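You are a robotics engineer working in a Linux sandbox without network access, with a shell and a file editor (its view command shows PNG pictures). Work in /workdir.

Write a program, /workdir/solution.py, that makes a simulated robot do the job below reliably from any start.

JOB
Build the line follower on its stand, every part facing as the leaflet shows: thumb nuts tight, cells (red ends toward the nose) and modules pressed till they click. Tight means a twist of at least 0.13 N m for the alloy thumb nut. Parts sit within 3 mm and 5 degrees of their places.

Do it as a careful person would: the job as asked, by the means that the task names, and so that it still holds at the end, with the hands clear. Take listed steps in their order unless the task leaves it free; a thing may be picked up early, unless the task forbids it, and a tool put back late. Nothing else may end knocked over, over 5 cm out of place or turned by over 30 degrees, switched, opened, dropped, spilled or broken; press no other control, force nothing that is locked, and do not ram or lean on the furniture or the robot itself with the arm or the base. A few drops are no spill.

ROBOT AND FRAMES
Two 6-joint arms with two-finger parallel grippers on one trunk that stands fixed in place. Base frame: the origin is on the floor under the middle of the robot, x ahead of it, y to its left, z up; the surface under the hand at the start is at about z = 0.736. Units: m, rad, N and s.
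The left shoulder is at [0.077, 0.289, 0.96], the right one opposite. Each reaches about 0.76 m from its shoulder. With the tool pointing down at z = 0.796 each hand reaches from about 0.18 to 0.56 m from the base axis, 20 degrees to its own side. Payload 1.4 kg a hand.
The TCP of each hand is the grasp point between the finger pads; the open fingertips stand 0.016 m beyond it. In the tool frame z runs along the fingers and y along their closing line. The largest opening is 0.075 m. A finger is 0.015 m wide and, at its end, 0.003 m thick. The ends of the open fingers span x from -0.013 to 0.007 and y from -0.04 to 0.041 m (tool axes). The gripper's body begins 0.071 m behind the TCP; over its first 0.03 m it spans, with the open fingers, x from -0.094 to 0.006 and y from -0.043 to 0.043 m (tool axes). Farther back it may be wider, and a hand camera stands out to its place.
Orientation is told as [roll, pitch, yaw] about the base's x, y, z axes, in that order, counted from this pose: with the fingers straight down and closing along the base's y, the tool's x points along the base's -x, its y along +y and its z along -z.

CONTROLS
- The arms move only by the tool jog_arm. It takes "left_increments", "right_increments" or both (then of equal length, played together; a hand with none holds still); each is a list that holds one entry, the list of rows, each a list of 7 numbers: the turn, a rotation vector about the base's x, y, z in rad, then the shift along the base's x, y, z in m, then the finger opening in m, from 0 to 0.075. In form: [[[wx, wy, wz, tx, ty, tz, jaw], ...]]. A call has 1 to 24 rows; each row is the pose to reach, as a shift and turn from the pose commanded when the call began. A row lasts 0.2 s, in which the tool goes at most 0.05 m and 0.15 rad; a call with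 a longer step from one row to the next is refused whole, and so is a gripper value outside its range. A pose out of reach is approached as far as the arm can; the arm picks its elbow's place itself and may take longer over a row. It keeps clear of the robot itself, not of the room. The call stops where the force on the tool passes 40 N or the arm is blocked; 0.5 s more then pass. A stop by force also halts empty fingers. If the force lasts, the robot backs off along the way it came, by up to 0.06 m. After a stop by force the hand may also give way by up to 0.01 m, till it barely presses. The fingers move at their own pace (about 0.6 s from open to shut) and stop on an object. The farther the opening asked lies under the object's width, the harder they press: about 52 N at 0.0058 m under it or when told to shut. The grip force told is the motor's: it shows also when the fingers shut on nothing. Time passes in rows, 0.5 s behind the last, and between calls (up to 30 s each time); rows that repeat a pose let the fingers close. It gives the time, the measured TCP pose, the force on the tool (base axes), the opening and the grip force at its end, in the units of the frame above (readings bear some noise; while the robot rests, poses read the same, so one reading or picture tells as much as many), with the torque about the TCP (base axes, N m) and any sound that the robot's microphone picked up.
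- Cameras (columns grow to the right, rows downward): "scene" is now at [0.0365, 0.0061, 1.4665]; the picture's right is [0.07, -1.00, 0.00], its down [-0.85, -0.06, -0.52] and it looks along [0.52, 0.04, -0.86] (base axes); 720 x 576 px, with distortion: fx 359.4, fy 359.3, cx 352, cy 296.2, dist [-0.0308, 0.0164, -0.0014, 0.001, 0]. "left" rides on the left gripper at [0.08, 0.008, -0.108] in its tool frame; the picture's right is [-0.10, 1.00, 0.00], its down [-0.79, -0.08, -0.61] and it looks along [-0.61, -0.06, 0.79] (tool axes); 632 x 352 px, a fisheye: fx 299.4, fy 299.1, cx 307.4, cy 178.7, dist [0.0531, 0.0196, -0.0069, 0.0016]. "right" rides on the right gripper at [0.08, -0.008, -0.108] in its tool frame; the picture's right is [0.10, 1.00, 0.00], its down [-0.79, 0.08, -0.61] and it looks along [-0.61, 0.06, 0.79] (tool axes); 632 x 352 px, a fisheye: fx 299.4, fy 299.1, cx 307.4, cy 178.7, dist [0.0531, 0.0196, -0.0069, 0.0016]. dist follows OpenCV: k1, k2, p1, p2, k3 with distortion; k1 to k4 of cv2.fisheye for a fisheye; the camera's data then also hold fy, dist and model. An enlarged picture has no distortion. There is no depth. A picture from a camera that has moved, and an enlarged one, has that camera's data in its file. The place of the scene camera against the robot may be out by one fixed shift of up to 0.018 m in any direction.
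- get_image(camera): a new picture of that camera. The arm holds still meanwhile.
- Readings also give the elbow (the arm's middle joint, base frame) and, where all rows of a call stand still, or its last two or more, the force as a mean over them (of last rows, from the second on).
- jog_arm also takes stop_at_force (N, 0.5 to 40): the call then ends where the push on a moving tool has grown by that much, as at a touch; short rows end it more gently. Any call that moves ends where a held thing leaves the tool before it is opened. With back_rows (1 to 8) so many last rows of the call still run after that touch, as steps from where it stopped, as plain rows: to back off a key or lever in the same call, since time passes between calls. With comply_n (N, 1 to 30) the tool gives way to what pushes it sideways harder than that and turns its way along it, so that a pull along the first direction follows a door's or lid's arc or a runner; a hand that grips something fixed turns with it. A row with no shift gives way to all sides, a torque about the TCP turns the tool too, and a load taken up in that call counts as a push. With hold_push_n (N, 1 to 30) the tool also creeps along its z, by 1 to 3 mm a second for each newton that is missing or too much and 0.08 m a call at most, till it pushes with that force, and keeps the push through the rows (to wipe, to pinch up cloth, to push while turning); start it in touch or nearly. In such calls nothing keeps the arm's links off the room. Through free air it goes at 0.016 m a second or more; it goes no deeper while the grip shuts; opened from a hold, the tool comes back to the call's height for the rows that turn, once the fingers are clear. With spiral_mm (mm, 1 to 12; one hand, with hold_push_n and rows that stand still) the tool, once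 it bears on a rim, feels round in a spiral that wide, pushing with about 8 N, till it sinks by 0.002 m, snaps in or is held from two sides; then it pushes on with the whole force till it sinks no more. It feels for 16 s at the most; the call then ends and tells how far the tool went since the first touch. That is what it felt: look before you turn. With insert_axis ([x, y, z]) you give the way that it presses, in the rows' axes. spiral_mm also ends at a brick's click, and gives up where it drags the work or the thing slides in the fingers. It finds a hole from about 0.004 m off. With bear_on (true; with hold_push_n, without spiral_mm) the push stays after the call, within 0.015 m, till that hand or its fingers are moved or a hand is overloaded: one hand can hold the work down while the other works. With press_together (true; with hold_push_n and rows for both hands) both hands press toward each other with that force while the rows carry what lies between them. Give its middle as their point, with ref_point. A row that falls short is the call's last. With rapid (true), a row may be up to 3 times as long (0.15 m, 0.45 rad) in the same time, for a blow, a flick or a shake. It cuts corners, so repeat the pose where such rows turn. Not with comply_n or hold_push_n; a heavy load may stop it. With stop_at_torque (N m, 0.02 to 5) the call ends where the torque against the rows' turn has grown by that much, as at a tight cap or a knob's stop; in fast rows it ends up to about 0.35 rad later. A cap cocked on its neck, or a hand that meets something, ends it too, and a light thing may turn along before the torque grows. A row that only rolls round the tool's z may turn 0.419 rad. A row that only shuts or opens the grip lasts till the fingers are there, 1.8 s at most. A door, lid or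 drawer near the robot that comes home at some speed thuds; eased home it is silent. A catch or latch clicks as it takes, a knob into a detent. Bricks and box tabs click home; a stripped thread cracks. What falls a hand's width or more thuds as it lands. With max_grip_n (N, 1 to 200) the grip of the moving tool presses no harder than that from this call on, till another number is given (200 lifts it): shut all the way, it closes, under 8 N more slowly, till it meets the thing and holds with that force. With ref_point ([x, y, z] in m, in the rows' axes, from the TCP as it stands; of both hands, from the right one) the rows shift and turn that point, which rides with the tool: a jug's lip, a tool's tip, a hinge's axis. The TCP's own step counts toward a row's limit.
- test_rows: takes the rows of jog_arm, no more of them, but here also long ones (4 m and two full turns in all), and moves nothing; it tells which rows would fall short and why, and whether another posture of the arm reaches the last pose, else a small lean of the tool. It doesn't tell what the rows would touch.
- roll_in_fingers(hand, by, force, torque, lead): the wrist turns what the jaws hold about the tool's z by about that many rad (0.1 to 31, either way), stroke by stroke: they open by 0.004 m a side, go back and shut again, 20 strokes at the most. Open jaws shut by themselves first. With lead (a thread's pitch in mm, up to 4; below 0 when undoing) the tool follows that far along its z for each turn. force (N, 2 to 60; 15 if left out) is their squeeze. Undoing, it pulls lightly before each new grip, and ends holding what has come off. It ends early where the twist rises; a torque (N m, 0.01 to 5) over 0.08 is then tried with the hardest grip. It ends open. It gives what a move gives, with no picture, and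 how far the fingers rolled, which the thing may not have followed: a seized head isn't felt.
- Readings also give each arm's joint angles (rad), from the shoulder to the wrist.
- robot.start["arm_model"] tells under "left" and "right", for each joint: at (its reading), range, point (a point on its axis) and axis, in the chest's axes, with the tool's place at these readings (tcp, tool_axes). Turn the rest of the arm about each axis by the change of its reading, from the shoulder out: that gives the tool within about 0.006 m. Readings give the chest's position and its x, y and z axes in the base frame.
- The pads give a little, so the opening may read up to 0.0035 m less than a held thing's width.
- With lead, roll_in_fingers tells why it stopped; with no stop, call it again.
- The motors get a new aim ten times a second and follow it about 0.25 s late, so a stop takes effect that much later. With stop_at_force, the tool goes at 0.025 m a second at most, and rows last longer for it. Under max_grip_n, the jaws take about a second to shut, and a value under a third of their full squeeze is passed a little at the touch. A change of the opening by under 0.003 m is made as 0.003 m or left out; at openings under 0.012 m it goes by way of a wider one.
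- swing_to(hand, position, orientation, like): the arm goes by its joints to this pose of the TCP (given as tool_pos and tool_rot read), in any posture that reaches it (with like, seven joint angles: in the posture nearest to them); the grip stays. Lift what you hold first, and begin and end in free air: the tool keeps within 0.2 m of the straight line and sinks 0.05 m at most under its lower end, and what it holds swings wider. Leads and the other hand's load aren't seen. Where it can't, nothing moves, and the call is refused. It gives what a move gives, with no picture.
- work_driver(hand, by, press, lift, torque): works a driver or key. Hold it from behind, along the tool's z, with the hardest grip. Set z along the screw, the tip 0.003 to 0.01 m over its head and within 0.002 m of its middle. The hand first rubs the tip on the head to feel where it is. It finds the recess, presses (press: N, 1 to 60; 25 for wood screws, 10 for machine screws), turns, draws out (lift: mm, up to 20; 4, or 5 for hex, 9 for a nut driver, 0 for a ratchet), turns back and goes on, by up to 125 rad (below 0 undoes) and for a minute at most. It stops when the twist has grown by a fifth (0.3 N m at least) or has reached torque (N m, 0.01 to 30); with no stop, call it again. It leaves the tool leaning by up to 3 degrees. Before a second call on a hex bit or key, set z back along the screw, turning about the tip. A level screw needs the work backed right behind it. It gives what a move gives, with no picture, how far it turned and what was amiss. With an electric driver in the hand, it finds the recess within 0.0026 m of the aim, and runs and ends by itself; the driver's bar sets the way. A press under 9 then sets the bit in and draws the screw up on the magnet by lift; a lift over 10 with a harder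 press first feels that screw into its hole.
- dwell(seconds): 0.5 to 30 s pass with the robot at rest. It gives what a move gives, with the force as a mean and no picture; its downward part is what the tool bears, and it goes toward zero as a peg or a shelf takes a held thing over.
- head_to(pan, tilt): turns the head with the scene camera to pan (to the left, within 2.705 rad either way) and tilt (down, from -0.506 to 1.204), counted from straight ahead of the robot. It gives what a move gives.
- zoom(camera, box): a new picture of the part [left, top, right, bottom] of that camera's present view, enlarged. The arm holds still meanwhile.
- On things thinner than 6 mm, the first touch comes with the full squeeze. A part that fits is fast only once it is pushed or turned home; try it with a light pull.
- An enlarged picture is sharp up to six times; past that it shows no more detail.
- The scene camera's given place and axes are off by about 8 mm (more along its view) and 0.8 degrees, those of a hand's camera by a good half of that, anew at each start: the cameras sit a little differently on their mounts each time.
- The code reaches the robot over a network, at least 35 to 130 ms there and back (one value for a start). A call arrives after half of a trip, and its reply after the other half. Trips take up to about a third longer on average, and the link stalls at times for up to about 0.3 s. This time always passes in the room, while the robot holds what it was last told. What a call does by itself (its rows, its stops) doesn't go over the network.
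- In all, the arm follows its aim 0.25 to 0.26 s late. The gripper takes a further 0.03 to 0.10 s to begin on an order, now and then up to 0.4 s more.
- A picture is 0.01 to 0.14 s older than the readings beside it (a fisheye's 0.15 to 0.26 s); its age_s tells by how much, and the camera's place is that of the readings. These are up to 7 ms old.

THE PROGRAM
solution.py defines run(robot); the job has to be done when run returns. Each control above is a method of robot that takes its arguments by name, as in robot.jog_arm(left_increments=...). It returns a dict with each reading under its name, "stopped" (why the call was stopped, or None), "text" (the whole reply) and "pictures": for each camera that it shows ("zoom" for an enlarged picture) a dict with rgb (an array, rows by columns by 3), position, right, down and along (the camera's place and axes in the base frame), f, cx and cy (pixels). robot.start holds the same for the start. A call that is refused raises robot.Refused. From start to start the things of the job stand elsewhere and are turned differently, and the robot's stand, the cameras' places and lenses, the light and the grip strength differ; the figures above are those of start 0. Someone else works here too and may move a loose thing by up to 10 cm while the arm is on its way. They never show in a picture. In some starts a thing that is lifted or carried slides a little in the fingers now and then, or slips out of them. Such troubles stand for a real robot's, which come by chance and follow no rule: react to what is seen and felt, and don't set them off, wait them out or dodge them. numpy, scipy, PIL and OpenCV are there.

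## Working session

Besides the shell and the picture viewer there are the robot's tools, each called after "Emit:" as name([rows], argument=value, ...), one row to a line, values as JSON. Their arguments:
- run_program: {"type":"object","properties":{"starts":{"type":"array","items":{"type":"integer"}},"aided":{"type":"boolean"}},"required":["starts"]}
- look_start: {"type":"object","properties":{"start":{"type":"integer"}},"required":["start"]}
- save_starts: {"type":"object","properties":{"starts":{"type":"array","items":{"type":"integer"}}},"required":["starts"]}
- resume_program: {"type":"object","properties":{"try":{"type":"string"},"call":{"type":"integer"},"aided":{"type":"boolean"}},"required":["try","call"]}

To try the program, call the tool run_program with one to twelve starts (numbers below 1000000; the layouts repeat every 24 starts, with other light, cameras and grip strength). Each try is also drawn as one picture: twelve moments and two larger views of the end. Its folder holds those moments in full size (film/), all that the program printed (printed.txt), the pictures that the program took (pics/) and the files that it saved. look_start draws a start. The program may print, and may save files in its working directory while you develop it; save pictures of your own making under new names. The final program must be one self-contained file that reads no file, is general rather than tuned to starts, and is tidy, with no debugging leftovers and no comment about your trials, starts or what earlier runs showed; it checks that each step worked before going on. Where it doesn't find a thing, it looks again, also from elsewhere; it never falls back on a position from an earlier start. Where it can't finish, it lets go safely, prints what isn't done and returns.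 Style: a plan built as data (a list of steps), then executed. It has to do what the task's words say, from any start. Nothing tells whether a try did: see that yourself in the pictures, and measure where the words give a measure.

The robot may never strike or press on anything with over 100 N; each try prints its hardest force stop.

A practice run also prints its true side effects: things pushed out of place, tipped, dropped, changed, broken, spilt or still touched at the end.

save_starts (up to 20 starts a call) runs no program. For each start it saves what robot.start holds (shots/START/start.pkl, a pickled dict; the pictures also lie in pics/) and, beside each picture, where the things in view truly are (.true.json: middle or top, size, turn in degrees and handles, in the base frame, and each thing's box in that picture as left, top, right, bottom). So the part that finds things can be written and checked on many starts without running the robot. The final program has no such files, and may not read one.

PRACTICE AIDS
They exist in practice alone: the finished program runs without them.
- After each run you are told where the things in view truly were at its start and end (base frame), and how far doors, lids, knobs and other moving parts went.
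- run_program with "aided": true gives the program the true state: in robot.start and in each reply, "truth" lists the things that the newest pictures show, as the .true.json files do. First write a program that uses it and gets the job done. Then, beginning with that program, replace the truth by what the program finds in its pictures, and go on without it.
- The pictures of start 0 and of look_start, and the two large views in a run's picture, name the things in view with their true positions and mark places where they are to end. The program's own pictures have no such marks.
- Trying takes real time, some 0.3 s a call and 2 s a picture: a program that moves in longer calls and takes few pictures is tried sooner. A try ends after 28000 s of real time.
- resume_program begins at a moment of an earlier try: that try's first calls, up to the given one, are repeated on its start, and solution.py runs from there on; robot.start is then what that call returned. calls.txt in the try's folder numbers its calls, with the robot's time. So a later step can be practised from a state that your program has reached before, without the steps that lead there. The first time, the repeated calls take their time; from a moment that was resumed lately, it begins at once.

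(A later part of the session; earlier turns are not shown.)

```bash
cd /workdir/dev; ./L 068_start13 170 | awk '/STEP 13/,0' | cut -c1-170 | head -120
```

```text
[726 1377s] === STEP 13 far line sensor
[726 1377s] start line sensor 17.2 right width 16.0 32.0 skew 0.0 along [-0.17 0.62 -0.77] tip [0. -3.96 6.74] 145
[727 1389s] travel right 12 to [199.64 -85.62 48.5] miss [0.06 -0.05 0.18 0.62 1.83 -0.49] None
[728 1389s] look 0.7 527 [0.01 -0.02 -0. -0.29 -0.02 0.24]
[729 1389s] study [195.27 -73.71 7.04] [('line', 0, 450, 244, 0.68), ('line', 0, 450, 244, 0.68), ('line', 0, 450, 244, 0.68), ('line', 81, 338, 264, 0.15)]
[729 1389s] found off by [-0.1 -0.03 -0.08 -0.27 -0.41 -0.01]
[730 1392s] at grip [0.43 0.12 -0.07 -0.02 1.32 0.31]
[731 1394s] nudge [0. 0. 0. 5.03 0. 3.6] [0. -0.73 0.12 1.99 0. 0.] 
[732 1395s] nudge [0. 0. 0. 3.88 0. 3.55] [0. 0.04 -0. -0.09 0. 0.] 
[733 1396s] nudge [0. 0. 0. 3.92 0. 3.55] [0. -0.21 0.52 1.7 0.51 7.98] 
[733 1396s] settled [0.18 0.34 -0.44 -0.07 0.41 0.02] [0.31 -0.02 -1.2]
[734 1398s] gripped 14.9 of 16.0 46.2
[736 1399s] look 0.7 321 [-0.05 -0.01 -0.04 -0.77 -0.89 0.2]
[736 1399s] held 0.69 [0.13 0.23 0.01 -0.45 -0.1 0.03]
[736 1399s] stop 11.8 True [-114.1 29. 33.55] tilt 0.0 along [-0. 0.65 -0.76] 32.0
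[737 1404s] travel right 16 to [-114.37 11.56 62.17] miss [-0.13 -0.1 -0.05 -0.19 -2.7 -2.05] None
[738 1404s] look 0.64 402 [0.04 -0.02 -0.12 0.6 0.5 -0.3]
[738 1404s] held 0.68 [-0.1 -0.04 0.05 0.02 0.04 -0.02]
[740 1406s] look 0.61 307 [0.02 0.12 -0.07 -0.2 0.38 -0.08]
[740 1406s] held 0.63 [0.11 0.1 -0.06 0.01 -0.02 0.04]
[740 1406s] line up [0.03 0.11 -0.01 0.56 1.1 -0.17] [0.02 0.09 -0.01 1.15 1.62 -0.08]
[741 1408s] nudge [-2.14 0. 0. 0. 0. 7.81] [-1.29 2.58 -0.96 2.52 0.18 10.13] 
[742 1409s] nudge [0. 0. 0. 0. 3.07 5.2] [0. -0.87 1.45 -0.23 4.14 6.67] 
[742 1409s] lined [0.03 -0.15 0.77 -0.88 0.81 0.48]
[743 1411s] dipped [-0.22 -0.01 -0.92 0.41 -0.09 2.79] gate 4 [0.83 -0.58 2.29]
[744 1411s] look 0.62 306 [-0.06 0.15 0.01 0.26 -0.05 0.03]
[744 1411s] held 0.66 [0. 0.56 -0.06 0.05 -0.04 -0.03]
[744 1411s] seen [-0.83 0.15 -0.85 0.43 -0.22 2.97]
[745 1413s] down [0.29 -0.24 0.13 -0.11 0.37 1.3] [-6.44 5.14 -1.02]
[746 1416s] SOUND heard: snap None
[746 1416s] pressed 19 1 [0.18 -0.18 0.2 -0.15 -0.2 0.04] [-3.16 1.99 1.73]
[747 1420s] pressed 26 1 [0.06 -0.06 0.23 -0.24 -0.86 -0.26] [3.91 -3.69 -0.75]
[750 1422s] look 0.63 316 [0.04 -0.01 -0.08 0.73 0.5 0.2]
[750 1422s] located line sensor 0.69 [-0.28 0.21 -0.28 -0.03 0.32 -0.04]
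[750 1422s] TRUTH line [-114.3 29.2 33.5] y180 t0 chass [0.6 0.3 37.5] y0 t0
[750 1422s] done 13 45 s 24 calls
[750 1422s] === STEP 14 near line sensor
[750 1422s] start line sensor 20.77 right width 24.0 40.0 skew 0.0 along [0.09 0.11 -0.99] tip [-5. 0. 8.3] 145
[751 1433s] travel right 12 to [80.87 -176.07 35.] miss [-0.51 -0.24 0.26 -0.37 -2.2 -1.9] None
[752 1433s] look 0.73 473 [0.01 0.04 -0.1 1.03 0.51 0.12]
[753 1433s] study [81.44 -173.6 -4.16] [('line', 81, 504, 334, 0.71), ('line', 81, 504, 334, 0.71), ('line', 81, 504, 334, 0.71), ('line', 81, 504, 335, 0.7)]
[753 1433s] found off by [0.14 -0.07 0.13 -0.13 -0.29 -0.14]
[754 1436s] at grip [-0.26 -0.08 0.03 0.49 -0.37 -0.04]
[754 1436s] settled [-0.26 -0.08 0.03 0.49 -0.37 -0.04] [1.67 -1.23 2.48]
[755 1438s] gripped 22.8 of 24.0 50.8
[757 1439s] look 0.85 204 [-0.03 -0.01 0.03 -0.58 -0.71 -0.31]
[757 1439s] slide search 0.55 64.57 0.55 65.41 [-0.02 0.08 0.02 -0.22 0.02 0.34]
[757 1439s] held 0.55 [-0.28 -1.18 0.34 -1.4 -0.01 0.04]
[757 1439s] stop 19.82 False [20. -210. -4.29] tilt 81.77 along [-0.1 0.06 -0.99] 40.0
[758 1444s] travel right 14 to [22.29 -211.89 24.6] miss [-0.17 -0.35 -0.03 1.01 -1.09 -2.18] None
[759 1444s] look 0.67 256 [-0.01 -0.02 0.02 -0.13 0.04 -0.04]
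[759 1444s] slide search 0.4 13.18 0.41 14.72 [-0.27 -0.38 0.33 -0.32 -0.01 0.35]
[759 1444s] held 0.4 [0.24 0.95 -0.29 0.1 0.03 -0.1]
[760 1446s] put down [0.23 -0.21 0.31 -0.35 -0.58 0.23] [0.26 -0.29 2.9]
[762 1448s] start line sensor 15.91 left width 24.0 40.0 skew 0.0 along [0.46 -0.26 -0.85] tip [-1.27 0. 6.93] 145
[763 1452s] travel right 13 to [302.28 -261.55 323.29] miss [-0.12 -0.08 -0.21 0.42 -1.23 -1.18] None
[765 1457s] travel left 17 to [11.72 -208.58 32.8] miss [-0.57 0.31 -0.05 -0.56 -2.2 -5.23] None
[766 1457s] look 0.74 317 [-0.1 0.14 0.03 -0.48 -0.48 -1.12]
[767 1457s] study [19.63 -210.62 -4.29] [('line', 81, 252, 264, 0.84), ('line', 81, 252, 264, 0.84), ('line', 81, 251, 263, 0.84)]
[767 1457s] found off by [-0.01 -0.04 0.38 1.22 -0.45 0.19]
[768 1460s] at grip [-0.36 0.29 -0.01 -2.01 -1.43 -2.37]
[769 1461s] nudge [2.25 0. 0. -9.26 16.88 0.] [3.56 -0.27 0.46 -6.51 13.27 0.] 
[770 1462s] nudge [-1.02 0. 0. 0. 3.84 -5.23] [-3.59 0.2 -1.13 -0.97 3.89 -6.77] 
[770 1462s] settled [-0.57 -0.69 0.33 0.7 -0.6 -0.11] [-0.17 0.79 -0.69]
[771 1463s] gripped 22.8 of 24.0 51.4
[773 1465s] look 1.0 90 [-0.02 -0.02 -0. -0.01 0.44 0.44]
[773 1465s] held 0.84 [-0.15 0.51 0.32 0.85 0. -0.01]
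[773 1465s] stop 13.83 False [20. -210. -4.95] tilt 0.0 along [0.38 0.66 -0.65] 40.0
[774 1469s] travel left 16 to [13.46 -219.79 20.75] miss [-0.06 -0.14 -0.28 -1.29 -0.76 -4.06] None
[775 1469s] look 0.74 434 [0.12 0.06 -0.04 0.98 0.62 0.9]
[775 1469s] slide search 0.59 29.17 0.59 29.17 [0. 0. 0. -0. 0. -0.]
[775 1469s] held 0.59 [0.14 -0.81 -0.27 -0.13 0.05 0.04]
[776 1472s] put down [0.43 -0.52 -0.09 1.66 1.97 1.63] [-2.99 -2.71 3.9]
[778 1474s] start line sensor 8.87 left width 16.0 32.0 skew 0.0 along [0.43 -0.25 -0.87] tip [0. 1.63 4.47] 145
[779 1478s] travel left 13 to [15.99 -207.16 33.66] miss [-0.1 0.39 -0.35 -0.09 -2.26 -2.67] None
[780 1478s] look 0.9 288 [0.06 0.16 0.09 -0.43 1.21 -0.39]
[781 1478s] study [21.59 -208.09 -4.95] [('line', 0, 298, 258, 0.64), ('line', 0, 298, 258, 0.64), ('line', 0, 298, 258, 0.64), ('line', 81, 240, 285, 0.12)]
[781 1478s] found off by [-0.04 0.01 -1.45 1.97 0.92 0.03]
[782 1481s] at grip [0.58 -0.08 -0.02 0.39 1.9 0.91]
[783 1482s] nudge [-6.8 0. 0. 0. -13.07 -22.87] [-7.5 0.28 -1.86 1.63 -13.8 -24.99] 
[783 1482s] settled [0.45 0.91 0.85 0.75 0.09 0.55] [1.81 3.63 0.23]
[784 1483s] gripped 15.0 of 16.0 52.7
[786 1485s] look 0.0 0 [0. 0. 0. 0. 0. 0.]
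[786 1485s] slide search 0.53 51.06 0.55 54.52 [0. 0.54 -0.06 0.69 0.06 -0.94]
[786 1485s] held 0.53 [-0. 0. 0.12 1.21 -0.09 -0.08]
[786 1485s] stop 6.94 True [-114.1 -29. 33.55] tilt 0.0 along [0. 0.48 -0.87] 32.0
[787 1489s] travel left 14 to [-113.45 -31.07 64.45] miss [0.49 -0.17 0.2 0.74 2.64 -0.64] None
[788 1489s] look 0.7 454 [0.11 0.03 -0.15 0.25 1.31 -0.43]
[788 1489s] held 0.57 [0.01 0.14 -0.16 -0.1 -0. 0.09]
[790 1491s] look 0.68 371 [0.18 -0.04 -0.17 -0.13 0.13 0.88]
[790 1491s] held 0.59 [-0.05 -0.12 0.12 -0.03 -0.04 -0.04]
[790 1491s] line up [-0.21 -0.06 0.05 1.14 0.44 2.51] [-0.18 -0.05 0.04 1.79 -0.41 1.25]
[791 1493s] nudge [0. -4.55 0. 0. 4.54 0.] [0. -0.98 1.48 0.38 6.17 0.] 
[792 1494s] nudge [0. -4.58 0. 0. 0. 1.96] [0. -4.12 -0.06 -0.72 0. 2.85] 
[792 1494s] lined [-0.26 0.19 0.3 -0.11 0.4 0.15]
[793 1496s] dipped [-0.27 0. -0.35 -0.3 -0.61 0.77] gate 4 [-0.89 -3.57 1.46]
[794 1496s] look 0.68 345 [-0.02 -0.02 -0.08 0.11 -0.15 -0.96]
[794 1496s] held 0.52 [0.08 0.38 -0.1 0.07 -0. 0.05]
[794 1496s] seen [-0.61 -0.14 -0.36 -0.09 -0.52 0.01]
[794 1496s] down [-0.61 -0.14 -0.36 -0.09 -0.52 0.01] [-0.89 -3.57 1.46]
[795 1499s] pressed 19 0 [-0.77 -0.08 -0.36 -0.17 -0.71 0.02] [-0.45 -1.74 0.68]
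[796 1499s] look 0.67 344 [0.03 -0.03 -0.03 0.11 0.29 0.2]
[796 1499s] held 0.53 [-0.03 0.05 -0.03 0. 0. -0.01]
[796 1499s] seen [-0.75 -0.11 -0.35 0.02 -0.23 -0.01]
[797 1503s] pressed 26 0 [-0.94 -0.03 -0.35 -0.28 -0.91 -1.41] [-2.13 -3.59 -0.92]
[798 1503s] look 0.66 329 [0.01 -0.03 -0.02 0.16 -0.15 -0.06]
[798 1503s] held 0.52 [0.04 -0.65 -0.03 -0.2 0. -0.03]
[798 1503s] seen [-0.24 -0.12 -0.37 -0.05 -0.6 -1.35]
[799 1508s] pressed 31 0 [-0.39 -0.06 -0.36 -0.09 -0.71 -1.36] [1.24 2.48 1.22]
[800 1508s] look 0.66 330 [-0.01 -0.01 0.03 -0.09 -0.09 -0.26]
[800 1508s] held 0.54 [0.01 -0.01 -0.01 -0.01 -0.02 0.01]
[800 1508s] seen [-0.34 -0.12 -0.31 -0.05 -0.56 -1.37]
[801 1512s] pressed 35 0 [-0.33 -0.16 -0.25 -0.07 -0.78 -1.6] [1.11 0.19 2.69]
[802 1512s] look 0.66 326 [-0.01 0.01 0.01 -0.11 -0.09 0.09]
[802 1512s] held 0.53 [0.03 -0.08 -0.02 -0. -0. -0.01]
[802 1512s] seen [-0.19 -0.22 -0.2 -0.04 -0.5 -1.39]
[803 1517s] pressed 37 0 [-0.26 -0.21 -0.17 -0.16 -0.86 -1.42] [-0.69 -1.58 0.69]
[804 1517s] look 0.66 327 [0. 0. -0.01 0.07 0. -0.01]
[804 1517s] held 0.53 [-0.03 0.07 0.02 -0. 0. 0.01]
[804 1517s] seen [-0.26 -0.18 -0.16 -0.03 -0.47 -1.39]
```

```bash
cd /workdir/dev; ./L 068_start13 170 | awk '/^\[80[4-9]/,0' | grep -v " look \| held " | cut -c1-170 | head -150; cat src/n_plan.py
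```

```text
[804 1517s] seen [-0.26 -0.18 -0.16 -0.03 -0.47 -1.39]
[807 1523s] travel left 9 to [-114.5 -31.97 89.37] miss [-0.09 -0.02 0.15 -0.4 -0.05 -0.82] None
[808 1523s] located line sensor 0.3 [-0.23 -1.49 0.04 0.26 -0.4 -1.21]
[808 1523s] TROUBLE the line sensor does not lie in the mouth of its seat
[808 1523s] start line sensor 8.86 left width 16.0 32.0 skew 0.0 along [0. 0.5 -0.87] tip [0. 1.63 4.47] 145
[809 1536s] travel left 11 to [-113.44 -36.54 68.4] miss [-0.25 0.14 -0.12 0.86 -0.78 -5.06] None
[811 1536s] located line sensor 0.67 [0.02 0.13 0.28 0.05 -0.49 -0.11]
[811 1536s] found off by [0.02 0.13 0.28 0.1 -0.49 -0.11]
[812 1539s] at grip [0.32 -0.3 -0.13 0.71 0.78 -0.08]
[812 1539s] settled [0.32 -0.3 -0.13 0.71 0.78 -0.08] [-0.01 0.09 0.7]
[813 1540s] gripped 15.0 of 16.0 52.3
[815 1541s] stop 7.44 True [-114.1 -29. 33.55] tilt 0.0 along [0. 0.5 -0.86] 32.0
[816 1543s] travel left 2 to [-114.43 -35.94 58.64] miss [-0.32 -0.03 -0.03 -0.16 -1.35 -5.24] None
[819 1545s] line up [-0.7 -0.16 0.12 -0.35 -0.4 1.9] [-0.59 -0.13 0.1 -1.35 -1.36 0.95]
[820 1547s] nudge [0. -4. 0. 5.04 0. 2.46] [0. -0.33 -1.27 7.48 0. 5.34] 
[820 1547s] lined [-0.33 -0.37 0.32 0.4 0.48 0.95]
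[821 1548s] dipped [-0.03 0.58 -0.38 -0.48 -0.8 0.86] gate 4 [-1.23 -3.36 2.36]
[822 1548s] seen [-1.09 0.54 -0.28 -0.3 -1.26 0.64]
[822 1548s] down [-1.09 0.54 -0.28 -0.3 -1.26 0.64] [-1.23 -3.36 2.36]
[823 1552s] pressed 19 0 [-1.32 0.51 -0.25 -0.3 -2.09 -1.58] [1.41 2.62 1.12]
[824 1552s] seen [-0.68 0.22 -0.08 -0.2 -1.83 -1.43]
[827 1556s] line up [-0.36 -0.05 0.17 -0.51 0.21 2.69] [-0.3 -0.04 0.14 -1.94 -0.8 1.34]
[828 1558s] nudge [0. -4.71 0. 0. 0. 14.08] [0. -3.52 -0.91 0.7 0. 8.74] 
[828 1558s] lined [-0.46 -0.19 0.51 -0.97 -0.88 0.28]
[829 1559s] dipped [0.07 0.4 -0.64 0.24 0.29 1.95] gate 4 [-0.36 -0.63 2.59]
[830 1559s] seen [-0.68 0.33 -0.53 0.26 0.24 1.6]
[831 1563s] pressed 26 0 [-1.31 0.53 -0.56 -0.44 -1.81 -2.17] [-1.4 -1.12 0.7]
[832 1563s] seen [-0.29 0.41 -0.49 -0.16 -1.08 -1.67]
[833 1568s] pressed 31 0 [-0.37 0.44 -0.48 -0.24 -1.28 -1.72] [-0.32 -0.39 1.2]
[834 1568s] seen [-0.31 0.37 -0.39 -0.16 -1.03 -1.67]
[835 1573s] pressed 35 0 [-0.33 0.33 -0.31 -0.29 -1.52 -1.91] [-0.97 -0.73 1.]
[836 1573s] seen [-0.51 0.35 -0.24 -0.14 -1.11 -1.7]
[838 1575s] line up [-0.06 -0.39 0.4 0.13 0.96 -1.49] [-0.05 -0.32 0.33 0.75 1.98 -0.75]
[839 1577s] nudge [0. 3.69 0. -6.03 0. 1.77] [0. -1.11 2.19 -15.12 0.68 1.74] 
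[840 1578s] nudge [0. 3.83 0. 7.11 -3.2 -7.76] [0. 9.95 0.17 7.88 -5.16 -7.38] 
[841 1579s] nudge [0. -6.11 0. 0. 0. -6.85] [0. -14.04 -0.53 0.42 -0.3 -6.07] 
[842 1580s] nudge [0. 8.05 0. 0. 0. -2.07] [0. 7.19 0.39 0.45 -0.4 -2.51] 
[842 1580s] lined [-0.24 -0.14 -0.37 0.36 0.3 -0.15]
[843 1582s] dipped [-0.38 0.45 0.46 -0.56 -0.64 0.68] gate 4 [-1.82 -2.03 1.29]
[844 1582s] seen [-1.52 0.4 0.52 -0.38 -0.35 0.96]
[845 1587s] pressed 37 0 [-1.88 0.46 0.58 -0.7 -1.59 -2.05] [0.19 -1.33 2.38]
[846 1587s] seen [-1.45 0.31 0.63 -0.2 -1.26 -1.83]
[848 1590s] nudge [0. 0. 0. -11.57 0. 8.89] [0. 0.49 -0.53 -3.29 0. 10.51] 
[849 1590s] line up [-0.62 -0.61 0.06 0.83 0.94 0.64] [-0.51 -0.51 0.05 1.66 1.08 0.32]
[850 1592s] nudge [0. 0. 0. 0. 0. -13.44] [0. -0.91 0.38 0.5 0.39 -13.44] 
[851 1593s] nudge [0. 0. 0. -4.31 0. 5.89] [0. 0.55 0.19 -9.06 0. 1.87] 
[852 1594s] nudge [0. 0. 0. 4.43 0. 4.37] [0. -0.7 0.18 10.99 0. 3.67] 
[853 1596s] nudge [0. 0. 0. -6.54 0. 0.] [0. 0.53 -0.11 -8.85 0. 0.94] 
[853 1596s] lined [-0.78 -0.21 -0.23 -0.36 -0.62 0.04]
[854 1597s] dipped [0.07 0.6 0.27 -0.55 -0.87 -1.62] gate 4 [-2.69 -5.77 0.74]
[857 1602s] travel left 9 to [-114.8 -29.66 90.92] miss [0.26 -0.13 0.59 -0.7 2.25 0.73] None
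[858 1602s] located line sensor 0.25 [-0.5 -1.55 -0.76 0.6 0.66 -1.01]
[858 1602s] TROUBLE the line sensor does not lie in the mouth of its seat
[858 1602s] start line sensor 8.87 left width 16.0 32.0 skew 0.0 along [-0.01 0.5 -0.87] tip [0. 1.63 4.47] 145
[859 1616s] travel left 11 to [-113.96 -37.05 68.04] miss [-0.21 0.07 -0.19 0.15 -0.79 -5.15] None
[861 1616s] located line sensor 0.66 [-0.15 -0.71 -1.1 0.59 -0.52 0.16]
[861 1616s] found off by [-0.15 -0.71 -1.1 0.33 -0.49 0.17]
[862 1618s] at grip [0.11 0.07 -0.09 -0.3 -0.43 -2.62]
[863 1620s] nudge [0. -4.72 0. 0. 0. 0.] [0. -7.02 -0.31 -0.06 -1.26 0.33] 
[864 1621s] nudge [3.88 0. 0. 4.91 13.83 0.] [6.23 -0.09 0.38 -0.25 15.43 0.] 
[865 1622s] nudge [0. 0. 0. 4.54 5.46 0.] [0. -0.06 0.27 6.92 4.46 0.02] 
[865 1622s] settled [-0.23 -0.79 -0.25 -0.77 -0.75 0.35] [-1.67 -2.36 -1.32]
[866 1623s] gripped 15.0 of 16.0 52.2
[868 1624s] slide search 0.56 49.18 0.56 52.07 [-0.26 1.04 -0.1 2.18 0.28 -3.1]
[868 1624s] stop 7.18 True [-114.1 -29. 33.55] tilt 0.0 along [-0. 0.49 -0.87] 32.0
[869 1626s] travel left 2 to [-112.31 -35.65 62.03] miss [-0.17 -0.05 -0.13 1.95 0.7 -2.36] None
[872 1628s] line up [-0.65 -0.09 0.17 -0.7 0.48 -0.39] [-0.54 -0.08 0.14 -1.44 0.84 -0.19]
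[873 1630s] nudge [0. 0. 0. 0. -4.79 -4.07] [0. -0.14 0.33 0.26 -4.93 -2.91] 
[873 1630s] lined [-0.6 -0.21 -0.09 0.3 0.61 -0.21]
[874 1632s] dipped [0.08 0.51 0.12 -0.51 -0.9 1.17] gate 4 [-0.61 -2.42 2.67]
[875 1632s] seen [-0.73 0.58 0.3 -0.64 -0.75 0.96]
[875 1632s] down [-0.73 0.58 0.3 -0.64 -0.75 0.96] [-0.61 -2.42 2.67]
[876 1635s] pressed 19 0 [-1.07 0.59 0.29 -0.75 -2. -1.48] [1. 1.62 1.21]
[877 1635s] seen [-0.44 0.25 0.45 -0.23 -1.63 -1.52]
[879 1639s] nudge [0. 0. 0. -10.07 0. 8.86] [0. 0.42 0.14 -14.13 0. 8.64] 
[880 1639s] line up [-0.73 -0.27 0.16 -0.42 -1.13 -1.19] [-0.61 -0.22 0.13 -0.59 -1.12 -0.59]
[881 1641s] nudge [0. 0. 0. 4.15 0. -2.33] [0. -1.33 1.75 11.41 0.7 -5.84] 
[882 1642s] nudge [0. 2.34 0. -9.14 0. 5.85] [0. 3.55 0.2 -6.56 0. 7.55] 
[882 1642s] lined [-0.2 -0.4 0.21 0.56 0.98 0.5]
[883 1643s] dipped [-0.29 0.64 -0.28 -0.39 -1.02 0.54] gate 4 [-1.36 -2.76 1.57]
[884 1647s] pressed 26 0 [-0.48 0.66 -0.25 -0.46 -1.59 -1.1] [1.29 2.2 0.52]
[885 1647s] seen [-0.68 0.44 -0.05 -0.27 -1.33 -1.52]
[887 1649s] line up [0.33 -0.53 0.14 0.62 2.22 0.53] [0.27 -0.45 0.12 1.22 2.96 0.26]
[888 1651s] nudge [0. 0. 0. -9.28 0. 3.54] [0. -0.37 -0.15 -5.71 0. 0.33] 
[889 1652s] nudge [0. 0. 0. 0. -3. -11.1] [0. 0.37 -0.51 -2.19 -2.77 -11.29] 
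[889 1652s] lined [-0.15 -0.14 -0.39 -0.5 0.17 -0.17]
[890 1654s] dipped [-0.47 0.43 0.49 -0.18 -0.61 0.86] gate 4 [-1.5 -3.08 0.97]
[891 1654s] seen [-1.49 0.41 0.55 -0.19 -0.58 0.69]
[892 1658s] pressed 31 0 [-2.01 0.62 0.56 -0.6 -1.53 -1.93] [-0.89 -2.64 0.17]
[893 1658s] seen [-1.07 0.51 0.61 -0.26 -0.95 -1.45]
[894 1663s] pressed 35 0 [-1.14 0.44 0.79 -0.15 -1.07 -1.7] [-0.58 -2.16 -0.33]
[895 1663s] seen [-1.01 0.4 0.85 -0.23 -0.82 -1.49]
[896 1668s] pressed 37 0 [-1.11 0.37 0.98 -0.17 -0.94 -1.81] [-1.16 -2.29 0.38]
[897 1668s] seen [-1.06 0.41 0.98 -0.22 -0.7 -1.51]
[900 1674s] travel left 12 to [-111.37 -32. 91.32] miss [0.17 -0.02 -0.54 2.12 0.71 1.33] None
[901 1674s] located line sensor 0.55 [2.01 0.93 -0.05 -1.82 -2.29 2.33]
[903 1677s] nudge [2.67 0. 0. 0. 0. -13.28] [0.1 -0.14 0.08 -1.7 -0.97 -12.52] 
[904 1678s] nudge [2.26 0. 0. 0. 0. -9.81] [1.45 -0.01 0.12 0.04 0. -8.57] 
[906 1682s] prodded 19 0 [-0.55 0.18 -0.19 -0.23 -1.9 -5.19] [1.19 4.13 -0.35]
[907 1686s] prodded 26 0 [-0.53 0.18 -0.19 -0.09 -1.62 -5.58] [-1.91 -3.64 -1.24]
[908 1690s] prodded 31 0 [-0.62 0.22 -0.19 0.05 -1.35 -5.51] [-2.28 -4.34 -0.54]
[909 1694s] prodded 35 0 [-0.58 0.18 -0.11 0.09 -1.26 -5.38] [2.62 3.18 0.62]
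[910 1698s] SOUND heard: snap None
[910 1698s] prodded 37 1 [-0.21 -0.01 -0.12 0.95 0.38 -5.28] [-0.54 -1.41 -1.42]
[912 1699s] located line sensor 0.82 [-0.05 1. 0.9 0.25 0.06 -0.69]
[912 1699s] TRUTH line [-114.3 29.2 33.5] y179 t0 line [-113.8 -28.9 33.5] y1 t0 chass [0.6 0.3 37.5] y0 t0
[912 1699s] done 14 277 s 162 calls
[913 1704s] travel left 16 to [-384.89 -398.92 327.86] miss [0.07 0.19 0.21 -0.05 -1.38 0.19] None
[915 1706s] travel right 1 to [301.78 -261.17 323.51] miss [-0.12 0.01 0.03 -0.08 -0.85 -0.96] None
# ----------------------------------------------------------------------------
# The plan, in the order of the leaflet, and its execution
# ----------------------------------------------------------------------------


@dataclass(frozen=True)
class Step:
    """A part, its seat (mm and degrees) on the chassis or on an earlier step's part, the gates on its way,
    how it is made fast, and the earlier steps whose parts it clamps."""
    name: str
    kind: str
    base: "Step | None"
    seat: tuple
    gates: tuple
    fastening: str = "none"
    clamps: tuple = ()


NEAR_BED, FAR_BED = ((Gate(26, (2, 1.5), (2, 2, 2), (0, 3 * side), beyond=0),
                      Gate(7.5, (0.8, 0.5), (1, 3, 1), (0, -0.4 * side), beyond=0, wall=(0, -side))) for side in SIDES)
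BAR_POSTS = (Gate(17.2, (0.6, 0.6), (1.5, 1.5, 1.5), beyond=1), Gate(6, (0.6, 1), (1.5, 1.5, 1.5), beyond=1))
STUD = (Gate(6.5, (0.55, 0.55), (2, 2, 3)),)
CELL_HOLDER = (Gate(15, (0.6, 1.5), (4, 1.5, 1.5), (-0.7, 0)),
               Gate(9.4, (0.4, 0.9), (4, 1, 1), (0.2, 0), 0.8, benefit=0.7))
TWO_STUDS = (Gate(14, (0.7, 0.7), (1.5, 0.8, 0.45)),)
SOCKET = (Gate(4, (0.45, 0.7), (1.2, 1.2, 1.2), through=0.7, benefit=0.25),)

DECK = Step("upper deck", "deck", None, (12, 0, 54, 0), TWO_STUDS)
DRIVE = (
    Step("near drive unit", "drive unit", None, (114, -8.4, 36.5, 0), NEAR_BED),
    Step("far drive unit", "drive unit", None, (114, 8.4, 36.5, 180), FAR_BED),
    Step("clamp bar", "clamp bar", None, (114, 0, 48.8, 0), BAR_POSTS),
)
PLAN = [
    *DRIVE,
    Step("nut on the clamp bar", "thumb nut", None, (114, 0, 54.8, 0), STUD, "screw", DRIVE),
    Step("far cell", "cell", None, (12.25, 17.5, 35, 0), CELL_HOLDER, "click"),
    Step("near cell", "cell", None, (12.25, -17.5, 35, 0), CELL_HOLDER, "click"),
    DECK,
    Step("front nut on the deck", "thumb nut", None, (-48, 0, 57, 0), STUD, "screw", (DECK,)),
    Step("rear nut on the deck", "thumb nut", None, (72, 0, 57, 0), STUD, "screw", (DECK,)),
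    Step("buzzer", "buzzer", DECK, (-31, 0, 5.5, 0), SOCKET, "click"),
    Step("driver", "driver", DECK, (-2, 0, 5.5, 0), SOCKET, "click"),
    Step("controller", "controller", DECK, (29, 0, 5.5, 0), SOCKET, "click"),
    Step("range sensor", "range sensor", None, (-78.1, 0, 26.5, 0), SOCKET, "click"),
    Step("far line sensor", "line sensor", None, (-114.1, 29, 26.5, 0), SOCKET, "click"),
    Step("near line sensor", "line sensor", None, (-114.1, -29, 26.5, 0), SOCKET, "click"),
]
TRIES = 12


def fitted_in(shop, step):
    return next((part for part in shop.parts if part.fitted == step.name), None)


def seat_of(shop, step):
    seat = frame(rot_z(step.seat[3] * DEG), np.array(step.seat[:3]) * MM)
    if step.base is None:
        return seat
    base = fitted_in(shop, step.base)
    return (base.pose if base else seat_of(shop, step.base)) @ seat


def bring_forward(shop):
    """Parts that the growing robot would put out of reach are first laid in front of it."""
    for part in [part for part in shop.parts if not part.on_rest and part.middle[1] > 0]:
        last = max(k for k, step in enumerate(PLAN) if step.kind == part.kind)
        now, later = (Journey(shop, part, seat_of(shop, PLAN[last])) for _ in range(2))
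        later.terrain = Terrain([(SOLIDS[step.kind], seat_of(shop, step)) for step in PLAN[:last]], now.terrain)
        if abs(part.middle[0]) < 0.22 and not later.any_start().cost < now.any_start().cost + 1:
            hand = pick_up(shop, now)
            pose, _, opening = now.next_stop(hand, aside=True)
            put_down(shop, hand, pose, opening)


def fetch(shop, step, seat):
    """Take up a part for a seat, with stops for a new grip if need be.

    A nut is always stood upright first, as only then is it known how deep it sits in the fingers.
    Gives the hand, the part's pose in the seat and how far the fingers may open there.
    """
    journey = min((Journey(shop, part, seat) for part in shop.parts if part.kind == step.kind and not part.fitted),
                  key=lambda journey: (not journey.part.in_the_way, journey.best_start().cost), default=None)
    if journey is None:
        raise Trouble(f"no {step.kind} is to be found")
    for _ in range(6):
        hand = pick_up(shop, journey)
        pose, arrived, opening = journey.next_stop(hand, step.kind == "thumb nut" and journey.part.pose[2, 2] < 0.9)
        if arrived:
            return hand, pose, opening
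        put_down(shop, hand, pose, opening)
    raise Trouble(f"the {step.kind} cannot be turned the right way up")


def sits(shop, hand, part, pose):
    """Whether a part is seen in its seat, from where the hand is or else from two other places."""
    cameras = []
    for turn in range(3):
        hand = shop.go_and_see(part.middle, 0.5, cameras) if turn else hand
        cameras.append(hand.camera[:3, 3])
        if locate(shop, hand, part, [pose, part.pose, *overturned(part.kind, pose)], pose):
            level = nearest_likeness(part.kind, pose, part.pose)
            miss = twist_of(part.pose @ inverse(level), part.middle)
            if norm(miss[3:]) < 2.8 * MM and norm(miss[:3]) < 4.8 * DEG:
                part.pose = motion(miss * [0, 0, 1, 1, 1, 0], part.middle) @ level
                return True
    return False


def screw_down(shop, step, nut, seat):
    """Tighten a nut, and see anew how the clamped parts sit, as they may have shifted within their play."""
    hand = Spanner(shop, nut, seat).tighten()
    if not sits(shop, hand, nut, nearest_likeness(nut.kind, seat, nut.pose)):
        raise Trouble("the thumb nut is not all the way down")
    shop.go_and_see(np.mean([fitted_in(shop, clamped).middle for clamped in step.clamps], axis=0), 0)
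    for clamped in step.clamps:
        part = fitted_in(shop, clamped)
        if not sits(shop, shop.working, part, nearest_likeness(part.kind, seat_of(shop, clamped), part.pose)):
            print(f"The {clamped.name} is clamped, but is not seen to sit right.")


def carry_out(shop, step):
    """Bring a part to its seat, make it fast and see that it sits."""
    seat, part = seat_of(shop, step), fitted_in(shop, step)
    if part is None:
        hand, pose, opening = fetch(shop, step, seat)
        checkpoint('held', shop)  #D
        hand.held.thread = THREAD * (step.fastening == "screw")
        pose = shift(z=hand.held.thread) @ pose
        insert(shop, hand, pose, step.gates)
        if step.fastening == "click":
            press_home(shop, hand, pose, step.gates)
        else:
            bed_down(shop, hand, pose, step.gates)
        part = let_go(shop, hand, opening)
        part.on_chassis = True
        withdraw(hand)
        if step.fastening == "click" and not hand.clicks:
            hand = press_from_above(shop, part, pose)
        if not sits(shop, hand, part, pose):
            if step.fastening != "click":
                raise Trouble(f"the {step.kind} does not sit right")
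            print(f"The {step.name} has clicked, but is not seen to sit right.")
            part.pose = pose
        part.fitted = step.name
    if step.fastening == "screw":
        screw_down(shop, step, part, seat)


def recover(shop):
    """After a trouble, get both hands empty and clear."""
    for hand in shop.hands:
        if hand.held and hand.empty:
            lose(shop, hand.give_up())
        elif hand.held:
            pose, _, opening = Journey(shop, hand.held, hand.load).next_stop(hand, aside=True)
            put_down(shop, hand, pose, opening)
        elif hand.gap > hand.jaw + 0.002:
            hand.grip(min(hand.gap + 0.008, OPEN))
        way = shop.way_up(hand, hand.q, shop.terrain())[1:]
        if way and hand is shop.working:
            hand.follow(way)


def attempt(shop, action):
    """Try an action again and again, with things put in order after each trouble; gives the last trouble if all fail.

    A hand that was held up has learnt a false friction, which is forgotten, and it shuns that pose from then on.
    """
    trouble, frictions = None, {hand: hand.friction.values for hand in shop.hands}
    for _ in range(TRIES):
        try:
            if trouble:
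                recover(shop)
                search(shop)
            return action(shop)
        except (Trouble, shop.robot.Refused, ValueError, IndexError, cv2.error) as error:
            say('TROUBLE', error if isinstance(error, Trouble) else traceback.format_exc()[-700:], show=True)  #D
            trouble, hand = error.with_traceback(None), shop.working
            if hand:
                hand.friction.values, hand.mishaps = frictions[hand], (*hand.mishaps, hand.pose)
    return trouble


def learn_mounts(shop):
    for hand in shop.hands:
        hand.learn_mount()


def find_parts(shop):
    search(shop, [(hand, np.array([-x * hand.side, y, 0])) for hand in shop.hands[::-1]
                  for x, y in ((0.12, -0.08), (0.38, -0.12), (0.25, 0.07))])


def stand_clear(shop):
    recover(shop)
    for hand in sorted(shop.hands, key=lambda hand: hand is not shop.working):
        shop.travel(hand, shop.folded(hand))


def run(robot):
    try:
        shop, steps = Workshop(robot), list(PLAN)
    except (Trouble, robot.Refused) as trouble:
        print(f"Nothing is done, because {trouble}.")
        return
    trouble = attempt(shop, learn_mounts) or attempt(shop, find_parts)
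    checkpoint('ready', shop)  #D
    if not trouble:
        attempt(shop, bring_forward)
    while steps and not trouble:
        say('=== STEP', len(PLAN) - len(steps), steps[0].name)  #D
        trouble = attempt(shop, partial(carry_out, step=steps[0]))
        checkpoint(f'after{len(PLAN) - len(steps)}', shop)  #D
        steps = steps if trouble else steps[1:]
    if steps:
        print(f"Stopped because {trouble}. Not done: {', '.join(step.name for step in steps)}.")
    if attempt(shop, stand_clear):
        print("Not done: the hands could not be drawn back.")
```

```bash
cd /workdir/dev; cat src/e_arm.py
```

```text
# ----------------------------------------------------------------------------
# An arm: its kinematics, its calibration from pictures and its moves
# ----------------------------------------------------------------------------

TOOL_DOWN = np.diag([-1.0, 1, -1])
LINKS = np.array([[0, 0, 0], [20, 0, 0], [0, 0, 264], [245, 0, 60], [74, 0, 0], [0, 0, 0]]) * MM
JOINT_AXES, JOINT_SIGNS = (2, 1, 1, 1, 2, 0), (1, 1, 1, 1, -1, 1)
WRIST_TO_TOOL = frame(rot_y(np.pi / 2), (0.1663, 0, -0.044))
JOINT_LOW = np.array([-1.6, -1.5, -1.05, -1.5, -1.5, -2.03])
JOINT_HIGH = np.array([1.6, 2.0, 1.4, 1.5, 1.5, 2.03])
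READ_ZEROS = np.array([0, 0, 90, 0, 90, 0]) * DEG
LINK_MASSES = np.array([0.15, 1.14, 0.69, 0.46, 0.37, 0.9])
LINK_MIDDLES = np.array([[0, 0, 0], [0, 0, 130], [125, 0, 55], [50, 0, 0], [10, 0, 0], [70, 0, -20]]) * MM
MOTOR_STIFFNESS = np.array([80.0, 80, 80, 10, 10, 10])
FLEX = np.array([0.03, 0.056, 0.035, 0.05, 0.055, 0.04])
ROWS_LATE = np.repeat([0.3, 0.75], 3)
AIM_NOISE = np.repeat([0.0017, 0.5 * MM], 3)
GEAR_PLAY = np.array([2.7, 0, 0, 0, 0.7, 0.9]) * 1e-3
OPEN = 0.075


class Trouble(Exception):
    """A step did not go as planned."""


def link_frames(q):
    """The frames of the six links for joint angles (..., 6), from the arm's foot."""
    frames = [np.eye(4)]
    for k in range(6):
        frames.append(frames[-1] @ frame(rot_axis(JOINT_AXES[k], JOINT_SIGNS[k] * q[..., k]), LINKS[k]))
    return np.stack(frames[1:], axis=-3)


def forward(q):
    return link_frames(q)[..., 5, :, :] @ WRIST_TO_TOOL


def backward(T):
    """Joint angles for tool poses (..., 4, 4); the elbow is held straight where a pose is too far."""
    wrist = T @ inverse(WRIST_TO_TOOL)
    x, y, z = np.moveaxis(wrist[..., :3, 3], -1, 0)
    swing = np.arctan2(y, x)
    hand = rot_z(-swing) @ wrist[..., :3, :3]
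    lean = -np.arcsin(np.clip(hand[..., 1, 0], -1, 1))
    pitch = np.arctan2(-hand[..., 2, 0], hand[..., 0, 0])
    rest = rot_z(lean) @ rot_y(-pitch) @ hand
    out, up = np.hypot(x, y) - LINKS[1, 0] - LINKS[4, 0] * np.cos(pitch), z + LINKS[4, 0] * np.sin(pitch)
    upper, fore = LINKS[2, 2], norm(LINKS[3])
    bend = np.arccos(np.clip((out ** 2 + up ** 2 - upper ** 2 - fore ** 2) / (2 * upper * fore), -1, 1))
    shoulder = np.arctan2(out, up) - np.arctan2(fore * np.sin(bend), upper + fore * np.cos(bend))
    elbow = bend - np.arctan2(LINKS[3, 0], LINKS[3, 2])
    return np.stack([swing, shoulder, elbow, pitch - shoulder - elbow, lean,
                     np.arctan2(rest[..., 2, 1], rest[..., 1, 1])], axis=-1)


def joint_lines(q):
    frames = link_frames(q)
    axes = np.stack([JOINT_SIGNS[k] * frames[..., k, :3, JOINT_AXES[k]] for k in range(6)], axis=-2)
    return frames, axes, frames[..., :3, 3]


def jacobian(q, point):
    """The twist about a point of the hand (rows) for a turn of each joint (columns)."""
    _, axes, origins = joint_lines(q)
    return np.swapaxes(np.concatenate([axes, np.cross(axes, point[..., None, :] - origins)], axis=-1), -1, -2)


def gravity_torques(q):
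    frames, axes, origins = joint_lines(q)
    middles = (frames[..., :3, :3] @ LINK_MIDDLES[:, :, None])[..., 0] + origins
    carried = np.cumsum(LINK_MASSES[::-1])[::-1, None]
    moments = np.flip(np.cumsum(np.flip(middles * LINK_MASSES[:, None], -2), axis=-2), -2) - carried * origins
    return np.sum(np.cross(moments, [0, 0, -9.81]) * axes, axis=-1)


def aim_scatter(q):
    """How far the aim of each motor strays from what is asked."""
    return np.minimum(np.linalg.norm(np.linalg.pinv(jacobian(q, forward(q)[:3, 3])) * AIM_NOISE, axis=1), 0.012)


def read_pose(reply, hand):
    turn = Rotation.from_euler("xyz", reply[hand + "_tool_rot"]).as_matrix()
    return frame(turn @ TOOL_DOWN, reply[hand + "_tool_pos"])


def camera_pose(picture):
    left, _, right = np.linalg.svd(np.c_[picture["right"], picture["down"], picture["along"]])
    return frame(left @ right, picture["position"])


class Calibration:
    """Where a hand truly is, in the board's frame, at given motor readings.

    The unknowns are the pose of the arm's foot, offsets of the joints, their give under
    gravity and the seat of the tool. What the newest picture adds is trusted near where it was taken.
    """

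    SPREAD = np.r_[0.01, 0.01, 0.03, 0.02, 0.02, 0.02, 0.02, 0.05, 0.07, 0.1, 0.04, 0.05,
                   1e-4, 0.002, 0.004, 0.015, 0.015, 0.01, 0.01, 0.01, 0.01, 0.0015, 0.0015, 0.0015]
    UNEXPLAINED = np.r_[0.002, 0.002, 0.002, 0.0008, 0.0008, 0.0006]

    def __init__(self, foot):
        self.first_foot = foot
        self.sightings = []
        self.covariance = np.diag(self.SPREAD ** 2)
        self.latest = (np.zeros(6), np.zeros(6))
        self.adopt(np.zeros(24))

    def adopt(self, values):
        self.values = values
        self.foot = moved(self.first_foot, values[:6])
        self.seat = moved(np.eye(4), values[18:])

    def slack(self, q):
        return self.values[6:12] + self.values[12:18] * gravity_torques(q)

    def modelled(self, q):
        return self.foot @ forward(q + self.slack(q)) @ self.seat

    def local(self, q):
        where, residual = self.latest
        return residual * np.exp(-np.sum((q - where) ** 2) / 0.4 ** 2)

    def pose(self, q):
        return moved(self.modelled(q), self.local(q))

    def rough_joints(self, T):
        true = backward(inverse(self.foot) @ T @ inverse(self.seat))
        return true - self.slack(true - self.values[6:12])

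    def joints(self, T):
        q = self.rough_joints(T)
        for _ in range(2):
            true = backward(inverse(self.foot) @ moved(T, -self.local(q)) @ inverse(self.seat))
            q = true - self.slack(q)
        return q

    def jacobian(self, q, point):
        J = jacobian(q + self.slack(q), apply(inverse(self.foot), point))
        return np.kron(np.eye(2), self.foot[:3, :3]) @ J

    def slopes(self, q):
        """The twist of the tool for a change of each unknown."""
        T = self.modelled(q)
        J = self.jacobian(q, T[:3, 3])
        return np.c_[carry_twist(self.foot[:3, 3], T[:3, 3]), J, J * gravity_torques(q), np.kron(np.eye(2), T[:3, :3])]

    def doubt(self, q):
        """The covariance of the tool's pose."""
        slopes = self.slopes(q)
        return slopes @ self.covariance @ slopes.T + np.diag(self.UNEXPLAINED ** 2)

    def learn(self, q, pose, covariance):
        self.sightings = [s for s in self.sightings if norm(s[0] - q) > 0.08][-39:]
        self.sightings.append((q, pose, np.linalg.inv(covariance + np.diag(self.UNEXPLAINED ** 2))))
        for _ in range(3 if len(self.sightings) < 4 else 1):
            normal, pull = np.diag(self.SPREAD ** -2), -self.values / self.SPREAD ** 2
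            for where, seen, weight in self.sightings:
                slopes, miss = self.slopes(where), difference(seen, self.modelled(where))
                weight = weight / max(1.0, miss @ weight @ miss / 25) ** (len(self.sightings) > 5)
                normal += slopes.T @ weight @ slopes
                pull += slopes.T @ weight @ miss
            self.covariance = np.linalg.inv(normal)
            self.adopt(self.values + self.covariance @ pull)
        self.latest = (q, difference(pose, self.modelled(q)))


class Friction:
    """How far each motor's aim has to lead its joint: against its turning and, as a sag, either way.

    Both have a fixed part and a part that grows with the load.
    """

    SPREAD = np.array([0.0025, 0.025, 0.035, 0.002])

    def __init__(self):
        self.values = np.c_[np.array([5.5, 6, 5.5, 9, 10, 10]) * 1e-3, np.full(6, 0.145), np.full(6, 0.035),
                            np.zeros(6)]
        self.covariance = np.tile(np.diag(self.SPREAD ** 2), (6, 1, 1))

    @staticmethod
    def terms(q, direction, load=0.0):
        torque = gravity_torques(q) / MOTOR_STIFFNESS
        return np.stack(np.broadcast_arrays(direction, direction * np.abs(load - torque), -torque, 1), axis=-1)

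    def lead(self, q, direction, load=0.0):
        return np.sum(self.terms(q, direction, load) * self.values, axis=-1)

    def learn(self, q, direction, short):
        """Take in by how much the joints that had a direction fell short."""
        terms = self.terms(q, direction) * np.abs(direction)[:, None]
        self.covariance += 0.06 * (np.diag(self.SPREAD ** 2) - self.covariance)
        linked = np.einsum("jab,jb->ja", self.covariance, terms)
        gain = linked / (np.sum(linked * terms, axis=1) + aim_scatter(q) ** 2)[:, None]
        self.covariance -= gain[:, :, None] * linked[:, None]
        self.values = np.clip(self.values + gain * (direction * np.clip(direction * short, -0.014, 0.008))[:, None],
                              [0.001, 0.07, -0.05, -0.006], [0.018, 0.2, 0.12, 0.006])


class Arm:
    """Moves are planned in joint angles; each joint's aim leads it by its friction and its play."""

    def __init__(self, robot, hand, board):
        self.robot, self.hand = robot, hand
        self.side = 1 if hand == "left" else -1
        self.stand = shift(0.06, 0.3 * self.side, 0.96)
        self.calibration = Calibration(inverse(board) @ self.stand)
        self.friction, self.weight = Friction(), 0.0
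        self.jaw, self.clicks = OPEN, 0
        self.q = self.aim = self.motors = backward(inverse(self.stand) @ read_pose(robot.start, hand))
        self.take(robot.start)

    def take_pose(self, reading, angles=None):
        """Blend the readings of tool and joints; the links follow the motors once the gears' play is used up."""
        tool = inverse(self.stand) @ reading
        motors = backward(tool)
        J = jacobian(motors, tool[:3, 3]) * np.repeat([1, 7], 3)[:, None]
        signs = np.where(np.equal(JOINT_AXES, 1), 1, -self.side)
        told, trust = (self.motors, 0.05) if angles is None else ((np.delete(angles, 2) - READ_ZEROS) * signs, 1)
        self.motors = motors + np.linalg.solve(J.T @ J + trust * np.eye(6), trust * (told - motors))
        driven = self.motors - FLEX * (self.aim - self.motors)
        self.q = np.clip(self.q, driven - GEAR_PLAY, driven + GEAR_PLAY)

    def take(self, reply):
        """Take in the readings of a reply."""
        if reply.get("stopped"):
            self.aim = backward(inverse(self.stand) @ read_pose(reply, self.hand))
        self.gap, self.angles = reply[self.hand + "_finger_gap"], list(reply[self.hand + "_joint angles"])
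        self.take_pose(read_pose(reply, self.hand), self.angles)
        self.listen(reply)
        self.twist, self.rested = reply[self.hand + "_wrist_torque"][2], False
        self.force, self.reply = self.calibration.foot[:3, :3] @ reply[self.hand + "_ft_force"], {k: v for k, v in reply.items() if k != 'pictures'}  #D

    def listen(self, reply):
        sounds = " ".join(line for line in reply.get("text", "").splitlines() if "heard" in line)
        self.clicks += sounds.count("snap") + sounds.count("click")
        if sounds or reply.get('stopped'): say('SOUND', sounds, reply.get('stopped'))  #D

    @property
    def pose(self):
        return self.calibration.pose(self.q)

    def joints(self, T):
        return self.calibration.joints(T)

    def aim_for(self, q, direction, load=0.0):
        """The aims that bring the joints to these angles from a direction, or let them rest there."""
        carrying = self.weight * jacobian(q, forward(q)[..., :3, 3])[..., 5, :] / MOTOR_STIFFNESS
        return q + direction * GEAR_PLAY + self.friction.lead(q, direction, load) + carrying + load

    def send(self, aims, jaws=None, **options):
        """Play joint aims, one a row, with more rows put in where a step is too long."""
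        jaws = [self.jaw] * len(aims) if jaws is None else jaws
        limit = np.array([0.14, 0.046]) * (3 if options.get("rapid") else 1)
        rows, last = [], self.aim
        for aim, jaw in zip(aims, jaws):
            count = 1
            while True:
                steps = np.linspace(last, aim, count + 1)
                poses = forward(steps)
                if np.all(np.linalg.norm(difference(poses[1:], poses[:-1]).reshape(-1, 2, 3), axis=2) < limit):
                    break
                count += 1
            rows += [(step, jaw) for step in steps[1:]]
            last = aim
        for first in range(0, len(rows), 24):
            batch = rows[first:first + 24]
            start = forward(self.aim)
            increments = [[*difference(forward(aim), start).tolist(), float(jaw)] for aim, jaw in batch]
            reply = self.robot.jog_arm(**{self.hand + "_increments": [increments]}, **options)
            if "out of reach" in reply["text"]:
                reply["stopped"] = reply["stopped"] or "out of reach"
            self.aim, self.jaw = batch[-1]
            self.take(reply)
            if reply["stopped"]:
                self.swing(self.aim)
                break
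        return reply

    def swing(self, aim):
        """Set the aim outright, to one near by: after a stop of either hand, this makes the aim known again."""
        pose = self.stand @ forward(aim)
        turn = Rotation.from_matrix(pose[:3, :3] @ TOOL_DOWN).as_euler("xyz")
        try:
            reply = self.robot.swing_to(hand=self.hand, position=pose[:3, 3].tolist(), orientation=turn.tolist(),
                                        like=self.angles)
        except self.robot.Refused:
            say('SWING REFUSED', traceback.format_exc()[-300:])  #D
            row = [*difference(forward(aim), forward(self.aim)).tolist(), self.jaw]
            reply = self.robot.jog_arm(**{self.hand + "_increments": [[row, row]]}, rapid=True)
        self.aim = aim
        self.take(reply)

    def aims_along(self, start, path):
        """Aims for a path and for a last row at its end, led by as much as the joints lag; also the directions."""
        steps = np.diff(np.vstack([start, path, path[-1]]), axis=0)
        directions = np.clip(steps[:-1] / 1e-3, -1, 1)
        aims = self.aim_for(np.array(path), directions)
        return [*(aims + ROWS_LATE * (steps[:-1] + steps[1:]) / 2), aims[-1]], directions

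    def follow(self, path, **options):
        """Lead the joints through a path of joint angles, one a row, and learn their friction."""
        start = self.q
        aims, directions = self.aims_along(start, path)
        reply = self.send(aims, **options)
        if not reply["stopped"]:
            steady = (np.abs(directions[-2:].mean(0)) == 1) & (np.abs(path[-1] - start) > 0.005)
            slow = len(path) > 2 and np.abs(path[-1] - path[-3]).max() < 0.04
            self.friction.learn(self.q, directions[-1] * steady * slow, path[-1] - self.q)
        return reply

    def line(self, T, step=0.02):
        """Joint angles along the straight way to a pose."""
        start = self.pose
        twist = difference(T, start)
        count = int(max(norm(twist[3:]) / step, norm(twist[:3]) / 0.12)) + 1
        return [self.joints(between(start, T, (k + 1) / count)) for k in range(count)]

    def approach(self, T):
        """Go straight to a pose, ever more slowly."""
        start = self.pose
        length = max(norm(T[:3, 3] - start[:3, 3]), 0.002)
        left = [gap / length for gap in (0.06, 0.045, 0.03, 0.018, 0.009, 0.004, 0.0015, 0) if gap < 0.85 * length]
        return self.follow([self.joints(between(T, start, share)) for share in left])

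    def nudge(self, miss, point, gauge):
        """Make up a small twist about a point with the joints that do it most surely; tells whether they were free."""
        slopes = self.calibration.jacobian(self.q, point)
        J, miss, scatter = gauge @ slopes, gauge @ miss, aim_scatter(self.q)
        best = (np.inf, np.zeros(6))
        for chosen in list(itertools.product((0, 1), repeat=6))[1:]:
            used = J * chosen
            turn = np.linalg.solve(used.T @ used + np.eye(6) / 0.05 ** 2, used.T @ miss)
            cost = np.sum((used @ turn - miss) ** 2) + 0.5 * np.sum((used * scatter) ** 2)
            best = min(best, (cost, turn), key=lambda item: item[0])
        start, direction = self.q, np.sign(best[1])
        meant = start + np.clip(best[1], -0.05, 0.05) - 0.3 * direction * scatter
        stopped = self.send([self.aim_for(meant, direction)] * 3)["stopped"]
        short = direction * np.maximum(direction * (meant - self.q), 0)
        free = not stopped and norm(slopes[3:] @ short) < max(3.5 * MM, 0.6 * norm(slopes[3:] @ (meant - start)))
        if free:
            self.friction.learn(self.q, direction, meant - self.q)
        say('    nudge', best[1] / MM, (self.q - start) / MM, '' if free else 'BLOCKED')  #D
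        return free

    def settle(self, T, point, gauge, tries=4):
        """Nudge the tool to a pose; the gauge turns a twist about a point into multiples of what is allowed."""
        blocked = 0
        for _ in range(tries):
            miss = twist_of(T @ inverse(self.pose), point)
            if np.abs(gauge @ miss).max() < 1 or blocked > 1:
                break
            blocked += not self.nudge(miss, point, gauge)

    def loaded(self, q, point, wrench):
        """What is to be added to the aims so that the tool bears on a point with this torque and force."""
        return self.calibration.jacobian(q, point).T @ wrench / MOTOR_STIFFNESS

    def bear_down(self, point, forces):
        """Press down on a point with each of these forces for a row; the motors also have to wind up their gears."""
        loads = np.outer(forces, self.loaded(self.q, point, np.r_[0, 0, 0, -UP]))
        return self.send(list(self.aim_for(self.q, np.clip(loads / 0.03, -1, 1), loads) + FLEX * loads))

    def grip(self, *openings):
        """Move the fingers to each of some openings in turn, and let the joints rest."""
        jaws = [openings[0], *openings]
        return self.send([self.aim_for(self.q, np.zeros(6))] * len(jaws), jaws)
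```

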